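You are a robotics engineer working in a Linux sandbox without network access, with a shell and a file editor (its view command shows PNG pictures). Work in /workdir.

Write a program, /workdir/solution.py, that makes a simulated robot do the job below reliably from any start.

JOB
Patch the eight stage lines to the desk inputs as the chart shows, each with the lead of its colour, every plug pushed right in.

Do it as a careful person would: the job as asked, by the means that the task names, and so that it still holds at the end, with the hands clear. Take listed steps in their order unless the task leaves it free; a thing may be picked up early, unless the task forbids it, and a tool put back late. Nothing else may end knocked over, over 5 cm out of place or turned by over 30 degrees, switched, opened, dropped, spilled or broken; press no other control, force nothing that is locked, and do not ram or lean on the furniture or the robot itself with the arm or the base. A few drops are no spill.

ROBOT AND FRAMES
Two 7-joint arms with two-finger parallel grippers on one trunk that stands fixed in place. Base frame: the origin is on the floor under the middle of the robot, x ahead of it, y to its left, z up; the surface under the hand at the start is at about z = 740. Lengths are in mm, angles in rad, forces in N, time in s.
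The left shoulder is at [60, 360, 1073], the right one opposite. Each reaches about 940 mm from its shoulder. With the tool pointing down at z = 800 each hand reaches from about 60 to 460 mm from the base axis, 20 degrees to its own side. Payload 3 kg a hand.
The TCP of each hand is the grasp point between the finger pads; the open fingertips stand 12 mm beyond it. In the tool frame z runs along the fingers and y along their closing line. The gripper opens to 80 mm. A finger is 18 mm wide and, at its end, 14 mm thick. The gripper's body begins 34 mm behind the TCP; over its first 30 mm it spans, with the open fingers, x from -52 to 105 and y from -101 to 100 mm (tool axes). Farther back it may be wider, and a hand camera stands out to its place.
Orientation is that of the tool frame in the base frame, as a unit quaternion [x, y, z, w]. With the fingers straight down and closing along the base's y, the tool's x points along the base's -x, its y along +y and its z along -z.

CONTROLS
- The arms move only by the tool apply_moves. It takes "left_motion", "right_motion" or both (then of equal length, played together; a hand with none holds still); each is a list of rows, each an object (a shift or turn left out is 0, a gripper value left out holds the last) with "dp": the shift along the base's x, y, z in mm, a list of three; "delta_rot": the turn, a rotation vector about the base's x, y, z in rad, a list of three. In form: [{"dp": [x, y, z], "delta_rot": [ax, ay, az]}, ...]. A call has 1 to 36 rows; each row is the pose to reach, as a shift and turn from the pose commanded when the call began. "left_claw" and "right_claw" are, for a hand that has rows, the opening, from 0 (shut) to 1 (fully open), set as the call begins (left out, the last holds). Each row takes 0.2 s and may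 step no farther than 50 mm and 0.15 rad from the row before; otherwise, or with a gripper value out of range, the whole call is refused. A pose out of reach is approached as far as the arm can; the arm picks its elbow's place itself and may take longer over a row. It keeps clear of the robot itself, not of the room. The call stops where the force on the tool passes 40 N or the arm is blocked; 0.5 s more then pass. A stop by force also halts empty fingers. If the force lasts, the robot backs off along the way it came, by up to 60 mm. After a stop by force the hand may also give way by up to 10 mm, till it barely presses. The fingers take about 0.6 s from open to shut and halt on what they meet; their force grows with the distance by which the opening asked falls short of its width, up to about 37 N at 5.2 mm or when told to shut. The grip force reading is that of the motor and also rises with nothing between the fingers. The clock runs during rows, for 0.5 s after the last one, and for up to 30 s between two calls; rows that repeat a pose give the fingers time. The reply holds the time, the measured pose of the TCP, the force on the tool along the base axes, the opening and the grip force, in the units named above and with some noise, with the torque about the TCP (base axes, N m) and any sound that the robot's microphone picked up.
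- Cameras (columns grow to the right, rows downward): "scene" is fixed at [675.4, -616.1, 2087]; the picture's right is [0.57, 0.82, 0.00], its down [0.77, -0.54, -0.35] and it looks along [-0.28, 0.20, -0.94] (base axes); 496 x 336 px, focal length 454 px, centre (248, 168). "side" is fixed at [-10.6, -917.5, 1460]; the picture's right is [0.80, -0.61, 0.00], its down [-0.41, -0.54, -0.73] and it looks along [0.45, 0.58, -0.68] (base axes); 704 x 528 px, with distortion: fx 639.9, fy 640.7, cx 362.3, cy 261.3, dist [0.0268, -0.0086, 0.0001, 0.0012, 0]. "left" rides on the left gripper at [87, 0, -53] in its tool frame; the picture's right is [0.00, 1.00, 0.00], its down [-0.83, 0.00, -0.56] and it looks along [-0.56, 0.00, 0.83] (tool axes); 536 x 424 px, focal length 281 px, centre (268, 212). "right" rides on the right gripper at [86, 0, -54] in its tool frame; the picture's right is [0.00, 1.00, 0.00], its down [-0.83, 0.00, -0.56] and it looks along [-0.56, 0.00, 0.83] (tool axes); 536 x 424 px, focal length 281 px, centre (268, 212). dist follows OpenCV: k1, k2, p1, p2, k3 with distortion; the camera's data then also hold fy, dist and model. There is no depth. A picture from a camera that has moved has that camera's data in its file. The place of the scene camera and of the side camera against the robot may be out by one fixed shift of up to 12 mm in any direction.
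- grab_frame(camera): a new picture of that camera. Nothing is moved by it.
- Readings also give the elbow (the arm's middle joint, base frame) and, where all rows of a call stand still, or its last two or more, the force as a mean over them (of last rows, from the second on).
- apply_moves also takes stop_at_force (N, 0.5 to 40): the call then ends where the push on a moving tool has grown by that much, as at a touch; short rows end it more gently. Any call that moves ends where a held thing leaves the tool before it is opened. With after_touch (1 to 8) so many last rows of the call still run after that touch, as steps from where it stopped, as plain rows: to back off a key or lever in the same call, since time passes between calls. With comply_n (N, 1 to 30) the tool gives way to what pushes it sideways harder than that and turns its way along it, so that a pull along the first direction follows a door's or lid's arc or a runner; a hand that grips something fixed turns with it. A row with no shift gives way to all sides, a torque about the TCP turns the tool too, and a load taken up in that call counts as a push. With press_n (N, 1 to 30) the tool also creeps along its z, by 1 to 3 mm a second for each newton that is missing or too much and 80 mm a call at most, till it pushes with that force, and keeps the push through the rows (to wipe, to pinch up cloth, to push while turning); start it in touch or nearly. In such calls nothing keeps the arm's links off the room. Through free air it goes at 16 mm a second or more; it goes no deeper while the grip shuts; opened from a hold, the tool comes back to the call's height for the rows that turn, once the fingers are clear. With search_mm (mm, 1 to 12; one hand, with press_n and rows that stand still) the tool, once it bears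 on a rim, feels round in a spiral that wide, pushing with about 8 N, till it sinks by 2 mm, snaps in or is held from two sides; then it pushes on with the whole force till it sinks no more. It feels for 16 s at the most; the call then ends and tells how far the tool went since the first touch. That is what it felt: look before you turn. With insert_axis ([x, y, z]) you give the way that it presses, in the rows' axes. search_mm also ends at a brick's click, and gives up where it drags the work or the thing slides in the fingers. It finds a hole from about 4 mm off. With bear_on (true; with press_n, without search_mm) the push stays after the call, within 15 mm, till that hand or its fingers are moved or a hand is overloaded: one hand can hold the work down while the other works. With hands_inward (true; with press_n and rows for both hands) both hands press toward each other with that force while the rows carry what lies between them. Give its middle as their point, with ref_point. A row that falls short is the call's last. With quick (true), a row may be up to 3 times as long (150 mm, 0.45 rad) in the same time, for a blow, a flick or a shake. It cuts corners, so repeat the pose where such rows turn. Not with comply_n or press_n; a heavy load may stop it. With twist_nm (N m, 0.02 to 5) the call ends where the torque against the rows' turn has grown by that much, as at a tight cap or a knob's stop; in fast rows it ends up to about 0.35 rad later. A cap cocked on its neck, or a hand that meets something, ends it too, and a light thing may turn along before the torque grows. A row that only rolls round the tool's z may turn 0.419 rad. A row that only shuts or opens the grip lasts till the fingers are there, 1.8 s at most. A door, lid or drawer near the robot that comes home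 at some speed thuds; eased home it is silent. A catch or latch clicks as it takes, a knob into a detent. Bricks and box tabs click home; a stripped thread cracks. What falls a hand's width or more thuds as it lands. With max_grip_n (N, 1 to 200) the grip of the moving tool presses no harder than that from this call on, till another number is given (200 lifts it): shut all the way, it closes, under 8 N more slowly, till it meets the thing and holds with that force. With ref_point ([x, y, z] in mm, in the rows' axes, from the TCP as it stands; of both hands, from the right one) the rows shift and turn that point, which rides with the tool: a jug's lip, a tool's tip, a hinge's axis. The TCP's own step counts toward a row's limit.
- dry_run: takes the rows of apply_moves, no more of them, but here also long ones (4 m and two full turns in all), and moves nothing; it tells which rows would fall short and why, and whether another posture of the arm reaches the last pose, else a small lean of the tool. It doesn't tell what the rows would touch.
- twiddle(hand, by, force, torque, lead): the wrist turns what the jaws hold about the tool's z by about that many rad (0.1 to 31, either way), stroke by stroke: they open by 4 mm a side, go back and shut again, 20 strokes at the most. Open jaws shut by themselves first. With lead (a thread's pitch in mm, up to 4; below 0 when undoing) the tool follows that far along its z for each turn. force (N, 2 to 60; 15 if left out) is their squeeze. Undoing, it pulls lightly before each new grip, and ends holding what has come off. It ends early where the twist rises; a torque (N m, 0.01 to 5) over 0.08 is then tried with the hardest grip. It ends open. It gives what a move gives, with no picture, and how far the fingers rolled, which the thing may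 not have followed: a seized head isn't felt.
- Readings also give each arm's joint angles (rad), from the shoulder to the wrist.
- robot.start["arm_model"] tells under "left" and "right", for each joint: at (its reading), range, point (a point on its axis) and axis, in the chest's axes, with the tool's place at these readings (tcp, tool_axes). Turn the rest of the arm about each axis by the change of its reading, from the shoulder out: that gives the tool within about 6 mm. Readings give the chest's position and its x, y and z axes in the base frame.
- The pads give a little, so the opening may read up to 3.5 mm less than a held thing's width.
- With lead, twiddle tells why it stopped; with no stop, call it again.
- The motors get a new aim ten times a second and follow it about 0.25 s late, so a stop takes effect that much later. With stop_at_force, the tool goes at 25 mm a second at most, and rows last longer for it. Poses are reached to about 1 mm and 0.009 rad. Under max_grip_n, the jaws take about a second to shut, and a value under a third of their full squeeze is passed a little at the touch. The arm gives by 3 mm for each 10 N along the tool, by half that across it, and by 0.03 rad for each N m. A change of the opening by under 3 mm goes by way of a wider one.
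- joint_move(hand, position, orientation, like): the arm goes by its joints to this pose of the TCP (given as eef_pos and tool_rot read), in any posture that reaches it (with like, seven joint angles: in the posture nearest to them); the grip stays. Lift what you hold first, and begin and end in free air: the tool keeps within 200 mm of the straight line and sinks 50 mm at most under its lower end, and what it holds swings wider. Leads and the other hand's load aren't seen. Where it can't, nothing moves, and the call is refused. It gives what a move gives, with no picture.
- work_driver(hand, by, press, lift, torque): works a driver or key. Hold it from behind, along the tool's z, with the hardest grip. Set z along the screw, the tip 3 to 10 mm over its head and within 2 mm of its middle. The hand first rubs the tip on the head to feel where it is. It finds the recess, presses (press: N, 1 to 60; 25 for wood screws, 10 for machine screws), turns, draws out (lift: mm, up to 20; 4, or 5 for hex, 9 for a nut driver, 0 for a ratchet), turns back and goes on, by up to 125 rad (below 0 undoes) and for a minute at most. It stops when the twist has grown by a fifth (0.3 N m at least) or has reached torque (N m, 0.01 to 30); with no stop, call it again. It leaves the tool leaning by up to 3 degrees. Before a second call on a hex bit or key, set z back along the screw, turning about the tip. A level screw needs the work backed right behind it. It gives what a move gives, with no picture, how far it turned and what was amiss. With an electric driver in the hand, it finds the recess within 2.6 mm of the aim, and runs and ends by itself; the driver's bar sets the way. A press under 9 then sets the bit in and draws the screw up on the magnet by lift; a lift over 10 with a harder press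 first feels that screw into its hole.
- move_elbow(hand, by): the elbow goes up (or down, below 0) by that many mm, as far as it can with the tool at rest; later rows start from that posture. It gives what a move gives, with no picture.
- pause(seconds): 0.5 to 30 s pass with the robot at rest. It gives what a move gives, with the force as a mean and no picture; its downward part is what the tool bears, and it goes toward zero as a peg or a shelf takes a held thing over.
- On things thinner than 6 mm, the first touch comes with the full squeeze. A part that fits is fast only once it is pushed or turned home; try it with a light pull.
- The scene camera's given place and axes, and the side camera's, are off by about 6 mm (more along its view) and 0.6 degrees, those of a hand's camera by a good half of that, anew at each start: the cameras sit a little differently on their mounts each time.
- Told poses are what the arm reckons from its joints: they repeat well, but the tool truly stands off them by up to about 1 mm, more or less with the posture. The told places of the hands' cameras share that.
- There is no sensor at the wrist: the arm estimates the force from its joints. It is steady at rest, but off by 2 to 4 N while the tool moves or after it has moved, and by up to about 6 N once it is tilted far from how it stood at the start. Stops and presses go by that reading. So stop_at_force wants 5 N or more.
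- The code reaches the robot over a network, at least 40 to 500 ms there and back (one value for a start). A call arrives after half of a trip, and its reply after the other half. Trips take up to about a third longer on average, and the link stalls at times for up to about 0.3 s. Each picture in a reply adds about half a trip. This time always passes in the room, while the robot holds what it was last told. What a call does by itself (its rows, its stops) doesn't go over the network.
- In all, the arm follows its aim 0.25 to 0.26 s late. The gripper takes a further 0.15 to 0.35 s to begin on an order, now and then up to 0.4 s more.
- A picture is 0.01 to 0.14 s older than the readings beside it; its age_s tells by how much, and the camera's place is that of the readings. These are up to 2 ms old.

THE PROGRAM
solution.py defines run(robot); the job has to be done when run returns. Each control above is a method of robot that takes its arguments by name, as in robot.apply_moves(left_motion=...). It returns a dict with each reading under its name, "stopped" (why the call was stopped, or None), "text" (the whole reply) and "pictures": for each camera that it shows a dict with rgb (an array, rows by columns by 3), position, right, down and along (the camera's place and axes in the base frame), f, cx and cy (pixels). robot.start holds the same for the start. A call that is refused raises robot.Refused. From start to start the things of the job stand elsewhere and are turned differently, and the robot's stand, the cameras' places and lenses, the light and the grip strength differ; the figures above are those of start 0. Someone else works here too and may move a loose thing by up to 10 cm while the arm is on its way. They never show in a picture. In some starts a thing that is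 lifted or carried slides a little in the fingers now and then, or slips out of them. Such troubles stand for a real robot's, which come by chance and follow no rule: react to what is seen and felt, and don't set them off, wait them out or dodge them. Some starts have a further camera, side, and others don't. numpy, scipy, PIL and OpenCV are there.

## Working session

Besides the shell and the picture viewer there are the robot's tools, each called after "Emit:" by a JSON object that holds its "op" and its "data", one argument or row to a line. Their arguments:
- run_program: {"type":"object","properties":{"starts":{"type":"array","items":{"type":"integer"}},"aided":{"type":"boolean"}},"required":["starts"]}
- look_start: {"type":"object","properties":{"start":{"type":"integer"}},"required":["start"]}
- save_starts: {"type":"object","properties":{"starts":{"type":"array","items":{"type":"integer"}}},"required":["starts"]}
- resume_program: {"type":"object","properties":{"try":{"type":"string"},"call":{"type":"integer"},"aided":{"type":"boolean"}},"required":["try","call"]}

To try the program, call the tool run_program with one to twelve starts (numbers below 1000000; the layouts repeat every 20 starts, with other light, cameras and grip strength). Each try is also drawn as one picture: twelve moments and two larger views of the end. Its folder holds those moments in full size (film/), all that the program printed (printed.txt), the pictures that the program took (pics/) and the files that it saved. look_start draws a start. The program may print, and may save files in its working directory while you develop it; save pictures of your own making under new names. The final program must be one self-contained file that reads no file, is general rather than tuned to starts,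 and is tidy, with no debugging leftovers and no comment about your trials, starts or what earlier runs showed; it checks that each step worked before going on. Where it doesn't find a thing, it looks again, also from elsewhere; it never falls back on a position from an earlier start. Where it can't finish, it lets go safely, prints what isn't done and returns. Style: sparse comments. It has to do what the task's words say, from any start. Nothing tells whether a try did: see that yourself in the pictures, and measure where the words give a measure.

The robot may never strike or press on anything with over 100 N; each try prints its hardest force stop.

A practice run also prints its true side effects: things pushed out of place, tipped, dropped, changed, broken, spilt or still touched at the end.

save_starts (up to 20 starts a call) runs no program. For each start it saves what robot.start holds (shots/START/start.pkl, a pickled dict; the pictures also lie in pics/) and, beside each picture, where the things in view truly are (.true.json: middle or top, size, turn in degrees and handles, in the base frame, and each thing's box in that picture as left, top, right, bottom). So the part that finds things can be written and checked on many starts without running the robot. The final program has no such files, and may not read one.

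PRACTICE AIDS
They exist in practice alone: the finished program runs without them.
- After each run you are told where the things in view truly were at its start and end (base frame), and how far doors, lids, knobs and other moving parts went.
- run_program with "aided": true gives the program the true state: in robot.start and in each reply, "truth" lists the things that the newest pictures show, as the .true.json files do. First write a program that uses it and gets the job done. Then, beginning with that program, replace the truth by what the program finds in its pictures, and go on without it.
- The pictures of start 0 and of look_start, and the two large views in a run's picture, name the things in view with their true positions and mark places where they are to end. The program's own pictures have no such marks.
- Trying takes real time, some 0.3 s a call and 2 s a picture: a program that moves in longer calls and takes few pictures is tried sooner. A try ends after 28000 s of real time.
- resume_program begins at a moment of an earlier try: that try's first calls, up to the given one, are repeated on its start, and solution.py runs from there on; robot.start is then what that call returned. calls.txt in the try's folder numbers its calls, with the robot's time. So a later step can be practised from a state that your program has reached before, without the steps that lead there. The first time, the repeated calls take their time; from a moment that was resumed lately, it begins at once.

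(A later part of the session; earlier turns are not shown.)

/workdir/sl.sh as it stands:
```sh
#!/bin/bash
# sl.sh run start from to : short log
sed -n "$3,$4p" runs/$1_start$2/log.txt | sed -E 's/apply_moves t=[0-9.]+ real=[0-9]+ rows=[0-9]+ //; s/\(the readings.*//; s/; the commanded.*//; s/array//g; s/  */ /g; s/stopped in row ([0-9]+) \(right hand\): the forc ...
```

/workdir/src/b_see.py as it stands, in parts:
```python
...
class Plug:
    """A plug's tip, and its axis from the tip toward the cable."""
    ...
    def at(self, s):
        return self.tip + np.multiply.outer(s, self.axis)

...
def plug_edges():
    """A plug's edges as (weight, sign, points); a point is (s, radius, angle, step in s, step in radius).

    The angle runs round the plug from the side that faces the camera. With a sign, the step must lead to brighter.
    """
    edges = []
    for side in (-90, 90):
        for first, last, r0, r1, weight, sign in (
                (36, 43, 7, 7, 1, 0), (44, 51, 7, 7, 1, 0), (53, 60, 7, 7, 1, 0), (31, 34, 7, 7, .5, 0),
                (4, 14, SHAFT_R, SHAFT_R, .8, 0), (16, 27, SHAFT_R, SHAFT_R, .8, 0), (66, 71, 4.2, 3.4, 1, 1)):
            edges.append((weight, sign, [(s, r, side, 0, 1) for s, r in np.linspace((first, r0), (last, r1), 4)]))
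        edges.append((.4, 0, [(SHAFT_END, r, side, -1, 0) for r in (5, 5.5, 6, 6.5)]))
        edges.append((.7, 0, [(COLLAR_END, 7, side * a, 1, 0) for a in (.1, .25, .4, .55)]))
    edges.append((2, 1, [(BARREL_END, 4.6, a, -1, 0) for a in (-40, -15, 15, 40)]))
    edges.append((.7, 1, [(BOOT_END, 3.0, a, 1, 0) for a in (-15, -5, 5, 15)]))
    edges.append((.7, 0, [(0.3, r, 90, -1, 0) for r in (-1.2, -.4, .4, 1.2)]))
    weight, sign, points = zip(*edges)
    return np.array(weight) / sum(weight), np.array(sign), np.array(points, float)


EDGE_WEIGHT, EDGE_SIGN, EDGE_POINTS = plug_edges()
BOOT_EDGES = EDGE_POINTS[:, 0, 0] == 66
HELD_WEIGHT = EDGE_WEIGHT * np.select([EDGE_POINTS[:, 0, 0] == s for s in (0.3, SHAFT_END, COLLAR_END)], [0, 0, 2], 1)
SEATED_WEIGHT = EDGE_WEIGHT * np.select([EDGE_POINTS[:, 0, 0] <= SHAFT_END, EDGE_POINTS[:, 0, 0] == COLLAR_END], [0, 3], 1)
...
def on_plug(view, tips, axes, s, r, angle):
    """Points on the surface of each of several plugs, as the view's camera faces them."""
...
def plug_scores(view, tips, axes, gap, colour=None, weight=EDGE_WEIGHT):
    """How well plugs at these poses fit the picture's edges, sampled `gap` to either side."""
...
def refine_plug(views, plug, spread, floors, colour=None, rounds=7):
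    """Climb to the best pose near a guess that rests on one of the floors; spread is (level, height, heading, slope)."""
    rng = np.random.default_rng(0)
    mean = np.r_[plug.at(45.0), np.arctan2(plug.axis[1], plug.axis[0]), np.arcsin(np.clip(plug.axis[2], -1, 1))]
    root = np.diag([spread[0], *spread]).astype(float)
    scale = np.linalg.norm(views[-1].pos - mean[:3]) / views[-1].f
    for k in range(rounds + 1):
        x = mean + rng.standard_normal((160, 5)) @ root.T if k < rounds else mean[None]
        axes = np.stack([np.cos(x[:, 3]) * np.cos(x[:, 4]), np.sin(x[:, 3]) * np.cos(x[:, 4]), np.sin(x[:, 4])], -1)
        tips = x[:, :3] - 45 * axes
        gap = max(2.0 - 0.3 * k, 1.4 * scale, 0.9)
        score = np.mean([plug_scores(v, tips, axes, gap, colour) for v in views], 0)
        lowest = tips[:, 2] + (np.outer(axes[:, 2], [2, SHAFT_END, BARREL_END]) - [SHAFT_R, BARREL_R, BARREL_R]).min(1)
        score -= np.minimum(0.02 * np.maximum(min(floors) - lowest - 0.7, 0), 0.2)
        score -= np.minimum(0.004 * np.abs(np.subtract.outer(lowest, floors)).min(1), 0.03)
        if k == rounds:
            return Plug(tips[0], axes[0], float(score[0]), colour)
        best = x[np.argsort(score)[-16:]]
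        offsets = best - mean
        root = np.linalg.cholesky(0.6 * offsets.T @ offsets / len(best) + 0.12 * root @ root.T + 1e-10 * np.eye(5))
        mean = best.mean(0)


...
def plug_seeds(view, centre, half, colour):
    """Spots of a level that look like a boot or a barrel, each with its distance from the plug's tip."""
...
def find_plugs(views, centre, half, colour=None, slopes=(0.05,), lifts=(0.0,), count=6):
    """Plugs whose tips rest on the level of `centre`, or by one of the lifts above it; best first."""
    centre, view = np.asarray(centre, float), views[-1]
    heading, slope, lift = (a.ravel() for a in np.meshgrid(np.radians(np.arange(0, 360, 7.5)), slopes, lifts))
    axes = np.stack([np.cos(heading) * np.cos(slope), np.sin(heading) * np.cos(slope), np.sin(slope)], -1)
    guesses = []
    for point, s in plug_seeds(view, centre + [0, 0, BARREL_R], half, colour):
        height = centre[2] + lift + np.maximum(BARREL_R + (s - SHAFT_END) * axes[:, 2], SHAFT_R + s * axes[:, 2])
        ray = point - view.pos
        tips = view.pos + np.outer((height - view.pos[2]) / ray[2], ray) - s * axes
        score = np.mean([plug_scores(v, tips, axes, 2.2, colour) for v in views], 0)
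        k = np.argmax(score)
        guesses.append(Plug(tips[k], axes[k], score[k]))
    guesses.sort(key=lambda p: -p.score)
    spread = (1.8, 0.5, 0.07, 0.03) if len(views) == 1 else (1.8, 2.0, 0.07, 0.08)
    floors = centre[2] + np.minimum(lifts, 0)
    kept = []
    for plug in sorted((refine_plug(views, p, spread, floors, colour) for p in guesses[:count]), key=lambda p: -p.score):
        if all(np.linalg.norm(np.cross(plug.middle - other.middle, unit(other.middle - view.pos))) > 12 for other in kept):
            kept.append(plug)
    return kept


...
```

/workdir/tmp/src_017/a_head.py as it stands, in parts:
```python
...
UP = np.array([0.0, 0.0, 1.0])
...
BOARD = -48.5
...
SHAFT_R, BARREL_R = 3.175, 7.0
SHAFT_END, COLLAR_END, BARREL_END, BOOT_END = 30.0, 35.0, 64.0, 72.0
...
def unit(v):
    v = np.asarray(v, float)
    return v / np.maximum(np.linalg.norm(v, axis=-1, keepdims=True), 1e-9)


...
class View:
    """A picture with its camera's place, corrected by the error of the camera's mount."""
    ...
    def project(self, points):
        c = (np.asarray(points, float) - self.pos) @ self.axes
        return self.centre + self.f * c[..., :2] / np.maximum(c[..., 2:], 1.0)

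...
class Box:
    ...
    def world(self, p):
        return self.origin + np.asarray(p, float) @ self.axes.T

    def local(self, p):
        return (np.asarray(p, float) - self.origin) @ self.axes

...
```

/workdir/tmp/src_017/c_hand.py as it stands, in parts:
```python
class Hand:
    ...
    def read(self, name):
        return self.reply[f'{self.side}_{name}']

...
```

```bash
cd /workdir; echo 20; ./sl.sh 018 20 764 782; echo 22; ./sl.sh 018 22 634 662; echo 27;  ./sl.sh 018 27 246 264;  ./sl.sh 018 27 710 727; echo 24; ./sl.sh 018 24 612 662
```

```text
20
n119_partner [('red', ([-101., 271., -26.]), 'hd', 131, 'sl', 23, 0.65)]
 #581 p=[-98.8 267.6 170. ] F=[-1.0, -0.2, 0.5] w=42.0
 #582 p=[-98.1 268.3 91.1] F=[-1.8, 0.0, -0.2] w=42.0
n120_pick [('red', ([-100., 272., -32.]), 'hd', 134, 'sl', 17, 0.59)]
 #584 dry every row is in reach
grip 0.0 [-96.5 268.8 -25.6] [133.8 16.5 0. 0. 0. 42. ] 0
 #585 p=[-96.7 269.2 -25.2] F=[-1.8, 0.1, 0.9] w=42.0
 #586 p=[-96.6 268.9 -25.2] F=[-1.3, 0.0, 0.8] w=13.0
 #587 p=[-96.6 268.1 4.8] F=[-0.4, 0.9, -1.2] w=12.7
 #588 p=[-135.2 200.1 154.8] F=[0.4, -0.2, -2.2] w=12.7
 #589 p=[-135.2 125.2 100.2] F=[0.1, -0.9, -1.1] w=12.7
 #590 p=[-131. 124.2 25.6] F=[-1.1, -1.7, -1.0] w=12.7
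at wall
 #591 p=[-78.9 125. 46.9] F=[-0.5, -0.6, -1.0] w=6.5 stopped in row 9 (right hand): the held thing left the tool
n121_TROUBLE [] the arm did not get there
 #593 p=[-79.8 125.1 120.4] F=[-1.4, -0.6, -1.0] w=6.5
 #594 p=[-125.1 175.4 120.3] F=[-1.0, -0.2, -1.1] w=6.5
 #595 p=[-124.9 176.1 27.2] F=[-0.3, -0.5, -0.9] w=6.5 stop3 F
 #596 p=[-124.5 175.4 27.4] F=[-0.6, 0.1, -0.5] w=25.4
22
 box 1.0 0.8 [-0. -0. 0.] -0.01
n106_partner [('green', ([-130., 146., -26.]), 'hd', 113, 'sl', 23, 0.6)]
 #483 p=[-127.7 142.4 170.2] F=[1.9, 1.6, 2.6] w=41.5
 #484 p=[-128.4 142.7 91. ] F=[1.3, 1.5, 2.6] w=41.5
n107_pick [('green', ([-129., 146., -26.]), 'hd', 113, 'sl', 24, 0.49)]
 #486 dry every row is in reach
grip 0.0 [-127.8 142.3 -19.5] [112.7 24.4 0. 0. 0. 42. ] 0
 #487 p=[-127.9 142.1 -19.6] F=[2.1, 1.8, 2.8] w=41.5
 #488 p=[-127.9 141.8 -19.9] F=[1.8, 1.7, 2.2] w=12.5
 #489 p=[-127.7 142.4 11. ] F=[1.1, 2.6, 1.5] w=12.5
 #490 p=[-134.7 98.7 155.6] F=[1.1, 1.3, 2.4] w=12.5
 #491 p=[-134.6 23.2 100.3] F=[2.5, 1.0, 2.0] w=12.5
 #492 p=[-130.1 23.2 25.1] F=[2.6, 1.6, 1.4] w=12.5
at wall
 #493 p=[-110.8 22.9 32.5] F=[0.6, 1.0, 2.5] w=0.0 stopped in row 4 (right hand): the held thing left the tool
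n108_TROUBLE [] the arm did not get there
 #495 p=[-110.3 23.3 31.4] F=[0.6, 1.3, 1.7] w=25.8
 #496 p=[-110.3 22.8 169.7] F=[2.1, 0.3, 1.2] w=25.8
 #497 p=[-89.8 93. 168.9] F=[1.5, 0.0, 1.4] w=80.0
 box 1.0 0.75 [0.1 -0.4 0. ] -0.04
n109_partner [('green', ([-116., 15., -41.]), 'hd', 105, 'sl', -4, 0.63)]
 #499 p=[-113.6 8.6 168.9] F=[1.1, 2.2, 2.0] w=42.3
 #500 p=[-113.8 8.5 74.9] F=[1.4, 1.2, 2.5] w=42.3
n110_pick [('green', ([-116., 16., -41.]), 'hd', 105, 'sl', 1, 0.54)]
 #502 dry every row is in reach
grip 6.8 [-114.4 9.3 -34.4] [105.1 0.5 0. 0. 1.9 21. ] 0
 #503 p=[-112.7 10.8 11.7] F=[-0.7, 4.7, 5.5] w=21.2 stop3 F
n111_TROUBLE [] the hand met something above the plug
 #505 p=[-113.7 11. 12.9] F=[0.1, 3.7, 6.9] w=26.1
27
 box 1.0 0.84 [0.2 -0.3 0. ] -0.2
n043_partner [('blue', ([-113., 51., -26.]), 'hd', 98, 'sl', 24, 0.57)]
 #196 p=[-112. 47.5 170.2] F=[-0.5, -1.6, 0.1] w=41.5
 #197 p=[-112.3 47.1 90.7] F=[0.3, -2.9, 2.5] w=41.5
n044_pick [('blue', ([-112., 52., -34.]), 'hd', 100, 'sl', 14, 0.52)]
 #199 dry every row is in reach
grip 1.6 [-111.5 46.8 -28.2] [99.8 14.2 -8. 0. 0. 21. ] 0
 #200 p=[-111.4 46.6 -28.3] F=[-0.7, -1.3, 3.0] w=21.4
 #201 p=[-111.4 46.6 -28.3] F=[-0.7, -1.1, 1.4] w=12.7
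 #202 p=[-111.4 46.5 1.6] F=[-0.9, -2.9, -1.3] w=12.7
 #203 p=[-134.6 30.2 155.6] F=[-1.0, -2.3, -1.0] w=12.7
 #204 p=[-134.7 -44.7 100.1] F=[-4.4, -2.4, 1.5] w=12.7
 #205 p=[-130.3 -44.8 25.4] F=[-3.7, -1.6, 2.2] w=12.7
at wall
 #206 p=[-110.8 -45.3 32.7] F=[-3.4, -0.6, 2.9] w=1.9 stopped in row 4 (right hand): the held thing left the tool
n045_TROUBLE [] the arm did not get there
 #208 p=[-110. -45.6 32. ] F=[-2.6, -2.4, 1.6] w=26.0
 #209 p=[-110.3 -45.2 63. ] F=[-2.1, -1.4, 1.6] w=26.0 stop1 F
n046_snag [] [-110.3 -45.2 63. ]
 #539 p=[-115.3 187. 170.3] F=[1.0, -3.4, 1.8] w=41.9
 #540 p=[-115.3 187.5 91.2] F=[0.6, -2.1, -0.9] w=41.9
n130_pick [('purple', ([-114., 192., -34.]), 'hd', 91, 'sl', 14, 0.54)]
 #542 dry every row is in reach
grip 0.0 [-114. 186.8 -27.9] [90.9 14.3 0. 0. 0. 42. ] 0
 #543 p=[-114.4 186.5 -27.4] F=[0.6, -4.4, 1.6] w=41.9
 #544 p=[-114.1 186.3 -27.2] F=[0.6, -4.0, 0.5] w=12.7
 #545 p=[-114.4 186.1 2. ] F=[-1.3, -2.5, 0.8] w=12.7
 #546 p=[-135.4 165.7 155.4] F=[-0.4, -2.4, -0.5] w=12.7
 #547 p=[-134.9 91. 100.1] F=[-4.5, -3.1, 2.8] w=12.7
 #548 p=[-130. 90.7 25.5] F=[-4.1, -2.0, 2.2] w=12.7
at wall
 #549 p=[-109.4 91.2 33.7] F=[-3.1, -3.1, 3.1] w=0.9 stopped in row 4 (right hand): the held thing left the tool
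n131_TROUBLE [] the arm did not get there
 #551 p=[-109.8 91.4 33. ] F=[-1.7, -2.5, 3.7] w=26.0
 #552 p=[-110. 91.4 150. ] F=[-2.3, -2.0, 1.9] w=26.0 stop3 F
n132_snag [] [-110. 91.4 150. ]
 #554 p=[-109.4 91.2 125.5] F=[-0.2, -4.3, 2.7] w=26.0
24
 #471 p=[-128.4 204.7 171.1] F=[-0.3, -0.8, -0.7] w=42.0
 #472 p=[-127.9 204.9 90.1] F=[0.8, -0.6, 0.3] w=42.0
n087_pick [('purple', ([-129., 210., -35.]), 'hd', 112, 'sl', 13, 0.57)]
 #474 dry every row is in reach
grip 0.0 [-127. 205.1 -28.6] [111.6 13.5 0. 0. 0. 42. ] 0
 #475 p=[-127.5 204.9 -28.2] F=[-0.4, -0.2, -1.0] w=42.0
 #476 p=[-127.5 204.9 -28.1] F=[-0.6, -0.3, -0.5] w=12.8
 #477 p=[-127.3 204.4 1.6] F=[0.2, -0.8, -2.0] w=12.8
 #478 p=[-135.5 165.6 155.7] F=[0.5, 0.5, -0.7] w=12.8
 #479 p=[-135.8 90.7 100.9] F=[-1.6, -0.8, -2.5] w=12.8
 #480 p=[-130.9 90.6 25.5] F=[-1.3, -1.5, -2.6] w=12.8
at wall
 #481 p=[-79. 91.1 47.5] F=[0.1, 0.1, -0.7] w=3.5 stopped in row 9 (right hand): the held thing left the tool
n088_TROUBLE [] the arm did not get there
 #483 p=[-79.1 91. 120.3] F=[1.3, 1.3, -2.0] w=3.5
 #484 p=[-125.2 140.5 120.3] F=[1.5, 0.1, -2.2] w=3.5
 #485 p=[-123.8 142.7 43.7] F=[1.1, 0.5, 5.8] w=3.5 stop3 F
 #486 p=[-122.5 144.3 46.2] F=[-0.4, 0.2, -1.7] w=26.5
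 #487 p=[-125.1 141.1 164.9] F=[0.7, -0.2, -0.6] w=26.5
 #488 p=[-90.6 160.1 170.3] F=[-1.9, -0.6, -2.5] w=80.0
 box 0.89 0.61 [0.6 -0.5 0. ] -0.02
n089_partner [('purple', ([-85., 158., -40.]), 'hd', 178, 'sl', 3, 0.61)]
 #490 p=[-79.3 157.1 169.9] F=[1.3, -1.1, -1.1] w=42.0
 #491 p=[-79.2 157.2 75.3] F=[0.3, 0.3, -0.1] w=42.0
n090_pick [('purple', ([-85., 159., -41.]), 'hd', 176, 'sl', 1, 0.52)]
 #493 dry every row is in reach
grip 1.5 [-79.5 158.3 -34.7] [160.8 6.9 0. -15. 1.8 46. ] 0
 #494 p=[-79.3 157.9 -32.2] F=[0.0, -2.6, 6.7] w=46.0
 #495 p=[-81.9 158.7 -33.7] F=[-4.1, 0.3, 3.6] w=13.2
 #496 p=[-81. 158.8 -22.2] F=[-3.5, 1.4, -0.2] w=13.1 stop1 F
n091_TROUBLE [] the lead is caught
 #498 p=[-79.3 158.2 -21.2] F=[0.2, 0.1, -1.1] w=26.1
 #499 p=[-80. 158.3 170.6] F=[0.4, 0.3, -1.9] w=26.1
 #500 p=[-88.3 159.8 170.6] F=[0.2, -0.5, -1.5] w=80.0
 box 0.9 0.63 [1.1 -1.1 0. ] -0.22
n092_partner [('purple', ([-86., 156., -41.]), 'hd', 169, 'sl', 2, 0.61)]
 #502 p=[-79.3 154.9 170.3] F=[0.9, 0.0, -0.9] w=42.1
 #503 p=[-79.8 154.9 75.8] F=[0.4, 0.2, 0.0] w=42.1
n093_pick []
n094_TROUBLE [] the plug is not where it was seen
 #506 p=[-79.6 154.7 75.9] F=[0.0, -0.4, -0.6] w=26.1
 #507 p=[-79.7 154.5 170.5] F=[1.3, 0.5, -0.8] w=26.1
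 #508 p=[-88.8 160.4 170.7] F=[-0.6, 0.4, -2.0] w=80.0
 box 0.89 0.61 [1.6 -0.4 0. ] 0.04
n095_partner [('purple', ([-86., 156., -41.]), 'hd', 172, 'sl', 2, 0.61)]
 #510 p=[-79. 155.1 170.3] F=[0.9, 0.2, -1.2] w=42.1
 #511 p=[-79.4 154.9 75.8] F=[1.6, 0.3, -1.1] w=42.1
n096_pick []
n097_TROUBLE [] the plug is not where it was seen
 #514 p=[-79.3 154.9 75.9] F=[1.9, 0.1, -1.3] w=26.1
 #515 p=[-79.6 154.5 170.3] F=[0.9, -0.8, -2.1] w=26.1
```

```bash
cd /workdir; cat > t13.py <<'E'
import sys,glob,pickle
exec(open('src/a_head.py').read()+open('src/b_see.py').read())
np.set_printoptions(precision=1,suppress=True,linewidth=200)
for run in sys.argv[1:]:
  for f in sorted(glob.glob(f'runs/{run}_*/n*_pick.pkl')):
    n=int(f.split('/')[-1][1:4]); p=glob.glob(f.rsplit('/',1)[0]+f'/n{n-1:03d}_*.pkl')
    o=pickle.load(open(f,'rb')); box=Box(*o['box'])
    if not o['plugs'] or 'partner' not in p[0]: continue
    old=Plug(*o['plugs'][0])
    for t in o.get('truth') or []:
        if t['name']==old.colour+' plug' and np.linalg.norm(t['centre']-old.at(36))<25:
            print(f[5:-9],old.colour[:3],box.local(old.middle).round(),'sl',round(np.degrees(np.arcsin(old.axis[2]))),'true',90-t['tilt'],'err',old.at(36)-t['centre'],'s',round(old.score,2), 'truez',round(box.local(t['centre'])[2],1))
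E
python3 t13.py 017 018
```

```text
017_start0/n034 blu [-109.   51.  -41.] sl 18 true 0 err [ 1.2 -2.6 -4.2] s 0.55 truez -41.0
017_start0/n037 blu [-127.    3.  -42.] sl 9 true 0 err [-0.3 -1.8 -3.5] s 0.57 truez -41.0
017_start13/n026 blu [-132.   54.  -42.] sl 5 true 0 err [-1.2  0.7 -3.2] s 0.58 truez -40.2
017_start16/n028 blu [-121.   59.  -44.] sl 8 true 0 err [ 1.  -0.9 -3.9] s 0.59 truez -41.8
017_start3/n026 blu [-115.   49.  -41.] sl 6 true 1 err [ 0.4  1.3 -1.6] s 0.53 truez -41.3
018_start20/n034 blu [-100.   89.  -33.] sl 15 true 8 err [ 0.1 -0.6  3. ] s 0.55 truez -39.9
018_start20/n040 blu [-82. -18. -39.] sl 7 true 8 err [-0.1  2.2 -1.1] s 0.51 truez -39.9
018_start20/n046 blu [-120.   34.  -41.] sl 0 true 0 err [-0.2  1.3 -0.5] s 0.56 truez -40.9
018_start20/n085 gre [-114.  162.  -32.] sl 17 true 17 err [-0.2  2.7 -0.7] s 0.56 truez -34.9
018_start20/n099 pur [-129.  206.  -41.] sl 0 true 0 err [-0.9  1.8 -0.4] s 0.56 truez -40.9
018_start20/n120 red [-100.  272.  -32.] sl 17 true 8 err [ 0.6 -1.3  4.1] s 0.59 truez -39.9
018_start20/n123 red [-138.  167.  -41.] sl 1 true 0 err [ 0.8  1.1 -0.5] s 0.62 truez -40.9
018_start20/n135 ora [-115.  253.  -41.] sl -1 true 0 err [-0.6  1.3 -0.3] s 0.59 truez -40.9
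018_start22/n034 blu [-95.  71. -35.] sl 13 true 0 err [-0.3 -3.   2.9] s 0.55 truez -40.9
018_start22/n040 blu [-82. -16. -38.] sl 8 true 8 err [-1.1  0.5 -0.5] s 0.46 truez -39.9
018_start22/n047 blu [-122.   23.  -40.] sl 5 true 0 err [-0.9 -1.2 -0.3] s 0.52 truez -40.9
018_start22/n107 gre [-129.  146.  -26.] sl 24 true 11 err [-0.1 -3.2  6.9] s 0.49 truez -38.9
018_start22/n110 gre [-116.   16.  -41.] sl 1 true 0 err [-1.7 -0.  -0. ] s 0.54 truez -40.9
018_start22/n117 gre [-95. 112. -20.] sl 31 true 32 err [-1.2 -0.  -0.1] s 0.51 truez -26.9
018_start22/n127 pur [-116.  211.  -41.] sl -1 true 0 err [-1.5  0.7  0.2] s 0.56 truez -40.9
018_start22/n144 red [-124.  239.  -41.] sl 2 true 0 err [-1.3 -0.3 -0.4] s 0.59 truez -40.9
018_start22/n155 ora [-123.  262.  -41.] sl 0 true 0 err [-1.7  0.4 -0.6] s 0.59 truez -40.9
018_start24/n033 blu [-97.  80. -38.] sl 9 true 8 err [-0.6  0.3 -0.4] s 0.55 truez -39.8
018_start24/n039 blu [-83. -25. -34.] sl 13 true 8 err [-1.2 -2.   3.2] s 0.48 truez -40.8
018_start24/n045 blu [-122.   26.  -41.] sl 0 true 0 err [-0.2  0.2 -0.7] s 0.56 truez -40.8
018_start24/n076 gre [-121.  149.  -25.] sl 25 true 16 err [ 0.7 -3.7  4.5] s 0.55 truez -35.8
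018_start24/n087 pur [-129.  210.  -35.] sl 13 true 0 err [ 0.5 -3.   3. ] s 0.57 truez -40.8
018_start24/n090 pur [-85. 159. -41.] sl 1 true 0 err [-0.7 -0.1 -0.6] s 0.52 truez -40.8
018_start24/n103 pur [-47. 176. -40.] sl 1 true -5 err [ 0.3 -0.1 -2. ] s 0.56 truez -38.8
018_start24/n111 red [-122.  256.  -35.] sl 13 true 0 err [-0.2 -3.1  2.8] s 0.62 truez -40.8
018_start24/n121 ora [-123.  263.  -42.] sl 0 true 0 err [-1.   0.6 -0.8] s 0.61 truez -40.8
018_start27/n044 blu [-112.   52.  -34.] sl 14 true 0 err [ 0.4 -2.5  4.7] s 0.52 truez -42.2
018_start27/n048 blu [-130.  -39.  -41.] sl 2 true 0 err [-0.7 -0.   0.7] s 0.52 truez -42.2
018_start27/n110 gre [-121.  154.  -28.] sl 21 true 15 err [ 0.4 -0.9  5.5] s 0.5 truez -38.2
018_start27/n130 pur [-114.  192.  -34.] sl 14 true 0 err [ 0.1 -3.4  4.9] s 0.54 truez -42.2
018_start27/n134 pur [-133.   87.  -41.] sl 1 true 0 err [-0.6  0.2  0.9] s 0.53 truez -42.2
018_start27/n166 red [-99. 258. -39.] sl 8 true 8 err [-0.8  0.5  0.6] s 0.55 truez -41.2
018_start27/n214 ora [-130.  240.  -39.] sl 8 true 12 err [-0.4 -0.1  5. ] s 0.57 truez -46.2
```

```bash
cd /workdir; cat > t14.py <<'E'
import sys,glob,pickle
exec(open('src/a_head.py').read()+open('src/b_see.py').read())
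np.set_printoptions(precision=2,suppress=True,linewidth=200)
ims=[]
for run in sys.argv[1:]:
  for f in sorted(glob.glob(f'runs/{run}_*/n*_pick.pkl')):
    n=int(f.split('/')[-1][1:4]); p=glob.glob(f.rsplit('/',1)[0]+f'/n{n-1:03d}_*.pkl')
    o=pickle.load(open(f,'rb')); box=Box(*o['box'])
    if not o['plugs'] or 'partner' not in p[0]: continue
    o0=pickle.load(open(p[0],'rb'))
    v=View(o['pictures']['right'],o['mount']); v0=View(o0['pictures']['right'],o0['mount'])
    old=Plug(*o['plugs'][0])
    for t in o.get('truth') or []:
        if t['name']==old.colour+' plug' and np.linalg.norm(t['centre']-old.at(36))<25:
            sl=np.radians(90-t['tilt']); h=unit(old.axis*[1,1,0]); ax=h*np.cos(sl)+UP*np.sin(sl)
            if abs(np.degrees(np.arcsin(old.axis[2])-sl))<7: continue
            g=Plug(np.array(t['centre'])-36*ax,ax)
            r=refine_plug([v0,v],g,(1,.5,.04,.01),[box.origin[2]+BOARD],old.colour)
            sc=lambda q:np.array([plug_scores(w,q.tip[None],q.axis[None],.9,old.colour)[0] for w in (v0,v)])
            print(f[5:-9],old.colour[:3],'est',round(np.degrees(np.arcsin(old.axis[2]))),sc(old),'true',90-t['tilt'],round(np.degrees(np.arcsin(r.axis[2]))),sc(r), 'dirs',unit(v0.pos-old.middle),unit(v.pos-old.middle))
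            pr = np.array([(0, 2), (2, 3.175), (30, 3.175), (30, 7), (35, 7), (61, 7), (64, 4.5), (72, 3.3)], float)
            s, rr = np.r_[pr[:, 0], pr[::-1, 0]], np.r_[pr[:, 1], -pr[::-1, 1]]
            for w in (v0,v):
                c=w.project(old.at(36)); K=3
                M=np.float32([[K,0,130-K*c[0]],[0,K,190-K*c[1]]])
                im=cv2.warpAffine(w.rgb,M,(260,380),flags=cv2.INTER_CUBIC)
                for q,col in ((old,(255,0,255)),(r,(0,255,0))):
                    uv=w.project(on_plug(w,q.tip[None],q.axis[None],s,rr,90+0*s)[0])*K+M[:,2]
                    cv2.polylines(im,[np.rint(uv*16).astype(np.int32)],True,col,1,cv2.LINE_AA,4)
                ims.append(im)
ims=ims[:18]
cv2.imwrite('tmp/o.png',np.vstack([np.hstack(ims[k:k+6]) for k in range(0,len(ims)-5,6)])[:,:,::-1])
E
python3 t14.py 018
```

```text
018_start20/n120 red est 17 [0.52 0.58] true 8 9 [0.53 0.56] dirs [-0.14 -0.26  0.96] [ 0.17 -0.22  0.96]
018_start22/n034 blu est 13 [0.5  0.53] true 0 1 [0.51 0.5 ] dirs [-0.16 -0.15  0.98] [-0.   -0.28  0.96]
018_start22/n107 gre est 24 [0.45 0.45] true 11 11 [0.5  0.53] dirs [-0.05 -0.18  0.98] [ 0.1  -0.26  0.96]
018_start24/n076 gre est 25 [0.52 0.52] true 16 16 [0.54 0.55] dirs [-0.08 -0.2   0.98] [ 0.14 -0.24  0.96]
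018_start24/n087 pur est 13 [0.51 0.56] true 0 0 [0.53 0.57] dirs [-0.06 -0.18  0.98] [ 0.1  -0.27  0.96]
018_start24/n111 red est 13 [0.56 0.58] true 0 1 [0.57 0.57] dirs [-0.07 -0.22  0.97] [ 0.08 -0.27  0.96]
018_start27/n044 blu est 14 [0.46 0.52] true 0 0 [0.45 0.51] dirs [-0.11 -0.08  0.99] [ 0.02 -0.27  0.96]
018_start27/n130 pur est 14 [0.47 0.54] true 0 0 [0.48 0.53] dirs [-0.1  -0.1   0.99] [-0.02 -0.27  0.96]
```

View /workdir/tmp/o.png

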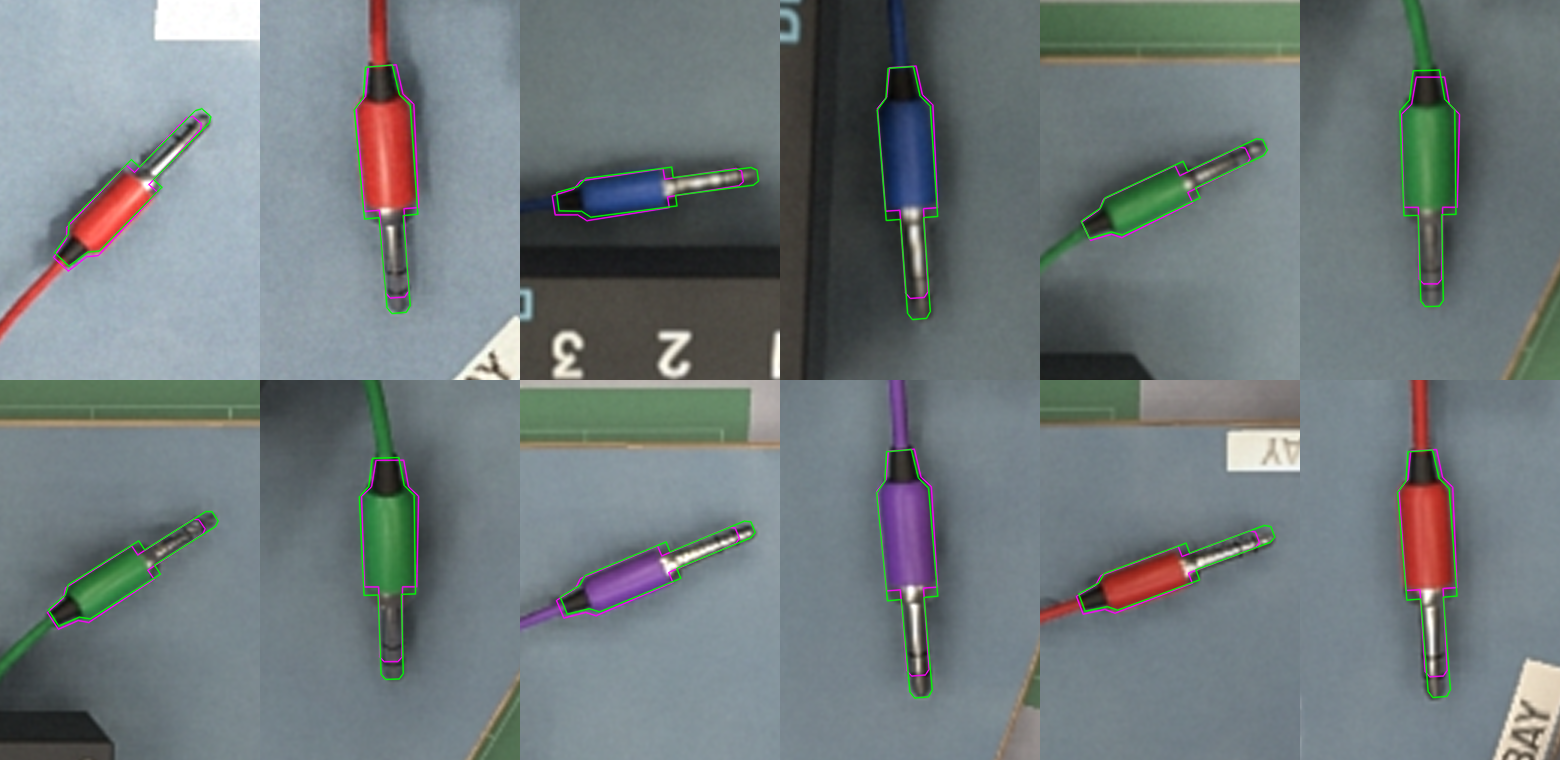

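```bash
cd /workdir; python3 - <<'E'
s=open('src/b_see.py').read()
def rep(a,b):
    global s
    assert s.count(a)==1,a
    s=s.replace(a,b)
rep("(66, 71, 4.2, 3.4, 1, 1)):","(66, 71, 4.2, 3.4, 1, 1),\n                (-6, -2, SHAFT_R - 0.5, SHAFT_R - 0.5, -.6, 0)):")
rep("np.array(weight) / sum(weight)","np.array(weight) / np.maximum(weight, 0).sum()")
rep("With a sign, the step must lead to brighter.","With a sign, the step must lead to brighter;\n    an edge with a weight below 0 must not be there.")
rep("np.select([EDGE_POINTS[:, 0, 0] == s for s in (0.3, SHAFT_END, COLLAR_END)], [0, 0, 2], 1)","np.select([EDGE_POINTS[:, 0, 0] == s for s in (-6, 0.3, SHAFT_END, COLLAR_END)], [0, 0, 0, 2], 1)")
rep("        if k == rounds:\n","        score -= 0.03 * np.abs(x[:, 4])\n        if k == rounds:\n")
a=s.index("    heading, slope, lift = (a.ravel()"); b=s.index("    spread = (1.8")
s=s[:a]+'''    heading, lift = (a.ravel() for a in np.meshgrid(np.radians(np.arange(0, 360, 7.5)), lifts))
    seeds = plug_seeds(view, centre + [0, 0, BARREL_R], half, colour)
    guesses = []
    for slope in slopes:
        axes = np.stack([np.cos(heading) * np.cos(slope), np.sin(heading) * np.cos(slope), 0 * heading + np.sin(slope)], -1)
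        rough = []
        for point, s in seeds:
            height = centre[2] + lift + max(BARREL_R + (s - SHAFT_END) * np.sin(slope), SHAFT_R + s * np.sin(slope))
            ray = point - view.pos
            tips = view.pos + np.outer((height - view.pos[2]) / ray[2], ray) - s * axes
            score = np.mean([plug_scores(v, tips, axes, 2.2, colour) for v in views], 0)
            k = np.argmax(score)
            rough.append(Plug(tips[k], axes[k], score[k]))
        guesses += sorted(rough, key=lambda p: -p.score)[:count]
'''+s[b:]
rep("for p in guesses[:count]), key","for p in guesses), key")
open('src/b_see.py','w').write(s)
E
cat > t12.py <<'E'
import sys,glob,pickle,json,time,re
exec(open('src/a_head.py').read()+open('src/b_see.py').read())
np.set_printoptions(precision=1,suppress=True,linewidth=200)
for run in sys.argv[1:]:
  for f in sorted(glob.glob(f'runs/{run}_*/n*_pick.pkl')):
    n=int(f.split('/')[-1][1:4]); p=glob.glob(f.rsplit('/',1)[0]+f'/n{n-1:03d}_*.pkl')
    o=pickle.load(open(f,'rb')); o0=pickle.load(open(p[0],'rb'))
    if not o['plugs'] or not o0['plugs'] or 'partner' not in p[0]: continue
    v=View(o['pictures']['right'],o['mount']); v0=View(o0['pictures']['right'],o0['mount']); box=Box(*o['box'])
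    old=Plug(*o['plugs'][0]); place=box.local(old.middle)
    tr=None
    for t in o.get('truth') or []:
        if t['name']==old.colour+' plug' and np.linalg.norm(t['centre']-old.at(36))<25: tr=t
    if not tr: continue
    t0=time.time()
    near=[p for p in find_plugs([v0,v],box.world([*place[:2],BOARD]),60,old.colour,slopes=(0.0,0.14,0.3,0.55,0.8),lifts=(0,10),count=3) if np.linalg.norm((p.middle-old.middle)[:2])<15]
    p=near[0]
    one=[p for p in find_plugs([v0],box.world([*place[:2],BOARD]),60,old.colour,slopes=(0.05,0.4,0.8),count=3) if np.linalg.norm((p.middle-old.middle)[:2])<15]
    sl=lambda p:round(np.degrees(np.arcsin(p.axis[2])))
    print(f[5:-9],old.colour[:3],'true',90-tr['tilt'],'old',sl(old),'new',sl(p),f"s{p.score:.2f} e{p.at(36)-tr['centre']}",'single',sl(one[0]),round(one[0].score,2),round(time.time()-t0,1))
E
python3 t12.py 017 018
```

```text
017_start0/n034 blu true 0 old 18 new 0 s0.53 e[ 0.3  0.  -0.5] single 1 0.56 0.8
017_start0/n037 blu true 0 old 9 new 5 s0.55 e[-0.6 -1.5 -0.2] single 3 0.6 0.8
017_start13/n026 blu true 0 old 5 new 0 s0.57 e[-1.2  0.6 -1.2] single 2 0.62 0.7
017_start16/n028 blu true 0 old 8 new -1 s0.58 e[ 0.2 -0.6  0.5] single 3 0.61 0.8
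017_start3/n026 blu true 1 old 6 new 1 s0.53 e[ 0.6  1.8 -0.2] single 2 0.56 0.7
018_start20/n034 blu true 8 old 15 new 7 s0.54 e[-0.7  1.4 -0.1] single 5 0.59 0.7
018_start20/n040 blu true 8 old 7 new 8 s0.50 e[ 0.7  2.4 -0.8] single 2 0.56 0.8
018_start20/n046 blu true 0 old 0 new -1 s0.56 e[-0.2  1.3 -0.1] single 0 0.61 0.9
018_start20/n085 gre true 17 old 17 new 16 s0.55 e[-0.3  2.8 -0.8] single 18 0.59 0.8
018_start20/n099 pur true 0 old 0 new 0 s0.56 e[-0.8  1.7 -0.2] single 1 0.62 0.7
018_start20/n120 red true 8 old 17 new 10 s0.57 e[-0.5  0.1  3.2] single 5 0.63 0.7
018_start20/n123 red true 0 old 1 new 1 s0.62 e[ 0.7  1.1 -0.6] single 1 0.63 0.8
018_start20/n135 ora true 0 old -1 new 0 s0.59 e[-0.8  1.3 -0.6] single 4 0.61 0.7
018_start22/n034 blu true 0 old 13 new 8 s0.54 e[ 0.1 -1.4 -0.1] single 2 0.59 0.8
018_start22/n040 blu true 8 old 8 new 6 s0.45 e[-0.5  1.  -0.8] single 1 0.53 0.8
018_start22/n047 blu true 0 old 5 new 0 s0.53 e[-0.9 -0.2 -0.5] single 0 0.58 0.7
018_start22/n107 gre true 11 old 24 new 9 s0.55 e[-1.4  0.9 -1. ] single 6 0.58 0.7
018_start22/n110 gre true 0 old 1 new 0 s0.54 e[-1.7  0.   0.1] single -3 0.62 0.8
018_start22/n117 gre true 32 old 31 new 31 s0.51 e[-0.9 -0.1 -0.6] single 3 0.53 0.7
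018_start22/n127 pur true 0 old -1 new -1 s0.56 e[-1.5  0.7 -0.3] single 2 0.59 0.7
018_start22/n144 red true 0 old 2 new 0 s0.59 e[-1.3 -0.1 -0.5] single 2 0.62 0.7
018_start22/n155 ora true 0 old 0 new 0 s0.59 e[-1.7  0.5 -0.6] single 1 0.63 0.7
018_start24/n033 blu true 8 old 9 new 7 s0.54 e[-0.7  0.5 -0.9] single 5 0.57 0.7
018_start24/n039 blu true 8 old 13 new 8 s0.51 e[-0.7  0.7 -0.1] single 2 0.55 0.7
018_start24/n045 blu true 0 old 0 new 0 s0.56 e[-0.2  0.2 -0.7] single 1 0.59 0.7
018_start24/n076 gre true 16 old 25 new 16 s0.57 e[-0.6 -0.6 -0.2] single 18 0.59 0.8
018_start24/n087 pur true 0 old 13 new 0 s0.58 e[-0.7  0.1 -0. ] single 2 0.62 0.7
018_start24/n090 pur true 0 old 1 new 1 s0.51 e[-0.6 -0.1 -0.6] single 2 0.61 0.7
018_start24/n103 pur true -5 old 1 new -4 s0.55 e[-0.2 -0.3 -0.2] single -2 0.59 0.8
018_start24/n111 red true 0 old 13 new 0 s0.61 e[-1.1  0.2 -0.6] single 1 0.64 0.7
018_start24/n121 ora true 0 old 0 new 0 s0.61 e[-1.   0.6 -0.8] single 2 0.65 0.7
018_start27/n044 blu true 0 old 14 new 0 s0.51 e[-0.1  0.9  0.9] single -1 0.54 0.7
018_start27/n048 blu true 0 old 2 new 1 s0.51 e[-0.6  0.   0.7] single 2 0.59 0.7
018_start27/n110 gre true 15 old 21 new 12 s0.53 e[-0.4  1.6 -0.4] single 7 0.56 0.7
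018_start27/n130 pur true 0 old 14 new 1 s0.55 e[ 0.4 -0.1  0.9] single 1 0.58 0.7
018_start27/n134 pur true 0 old 1 new 1 s0.52 e[-0.6  0.2  0.9] single 0 0.58 0.7
018_start27/n166 red true 8 old 8 new 8 s0.55 e[-0.8  0.7  0.6] single 6 0.61 0.6
018_start27/n214 ora true 12 old 8 new 8 s0.56 e[-0.5 -0.1  5. ] single 6 0.58 0.7
```

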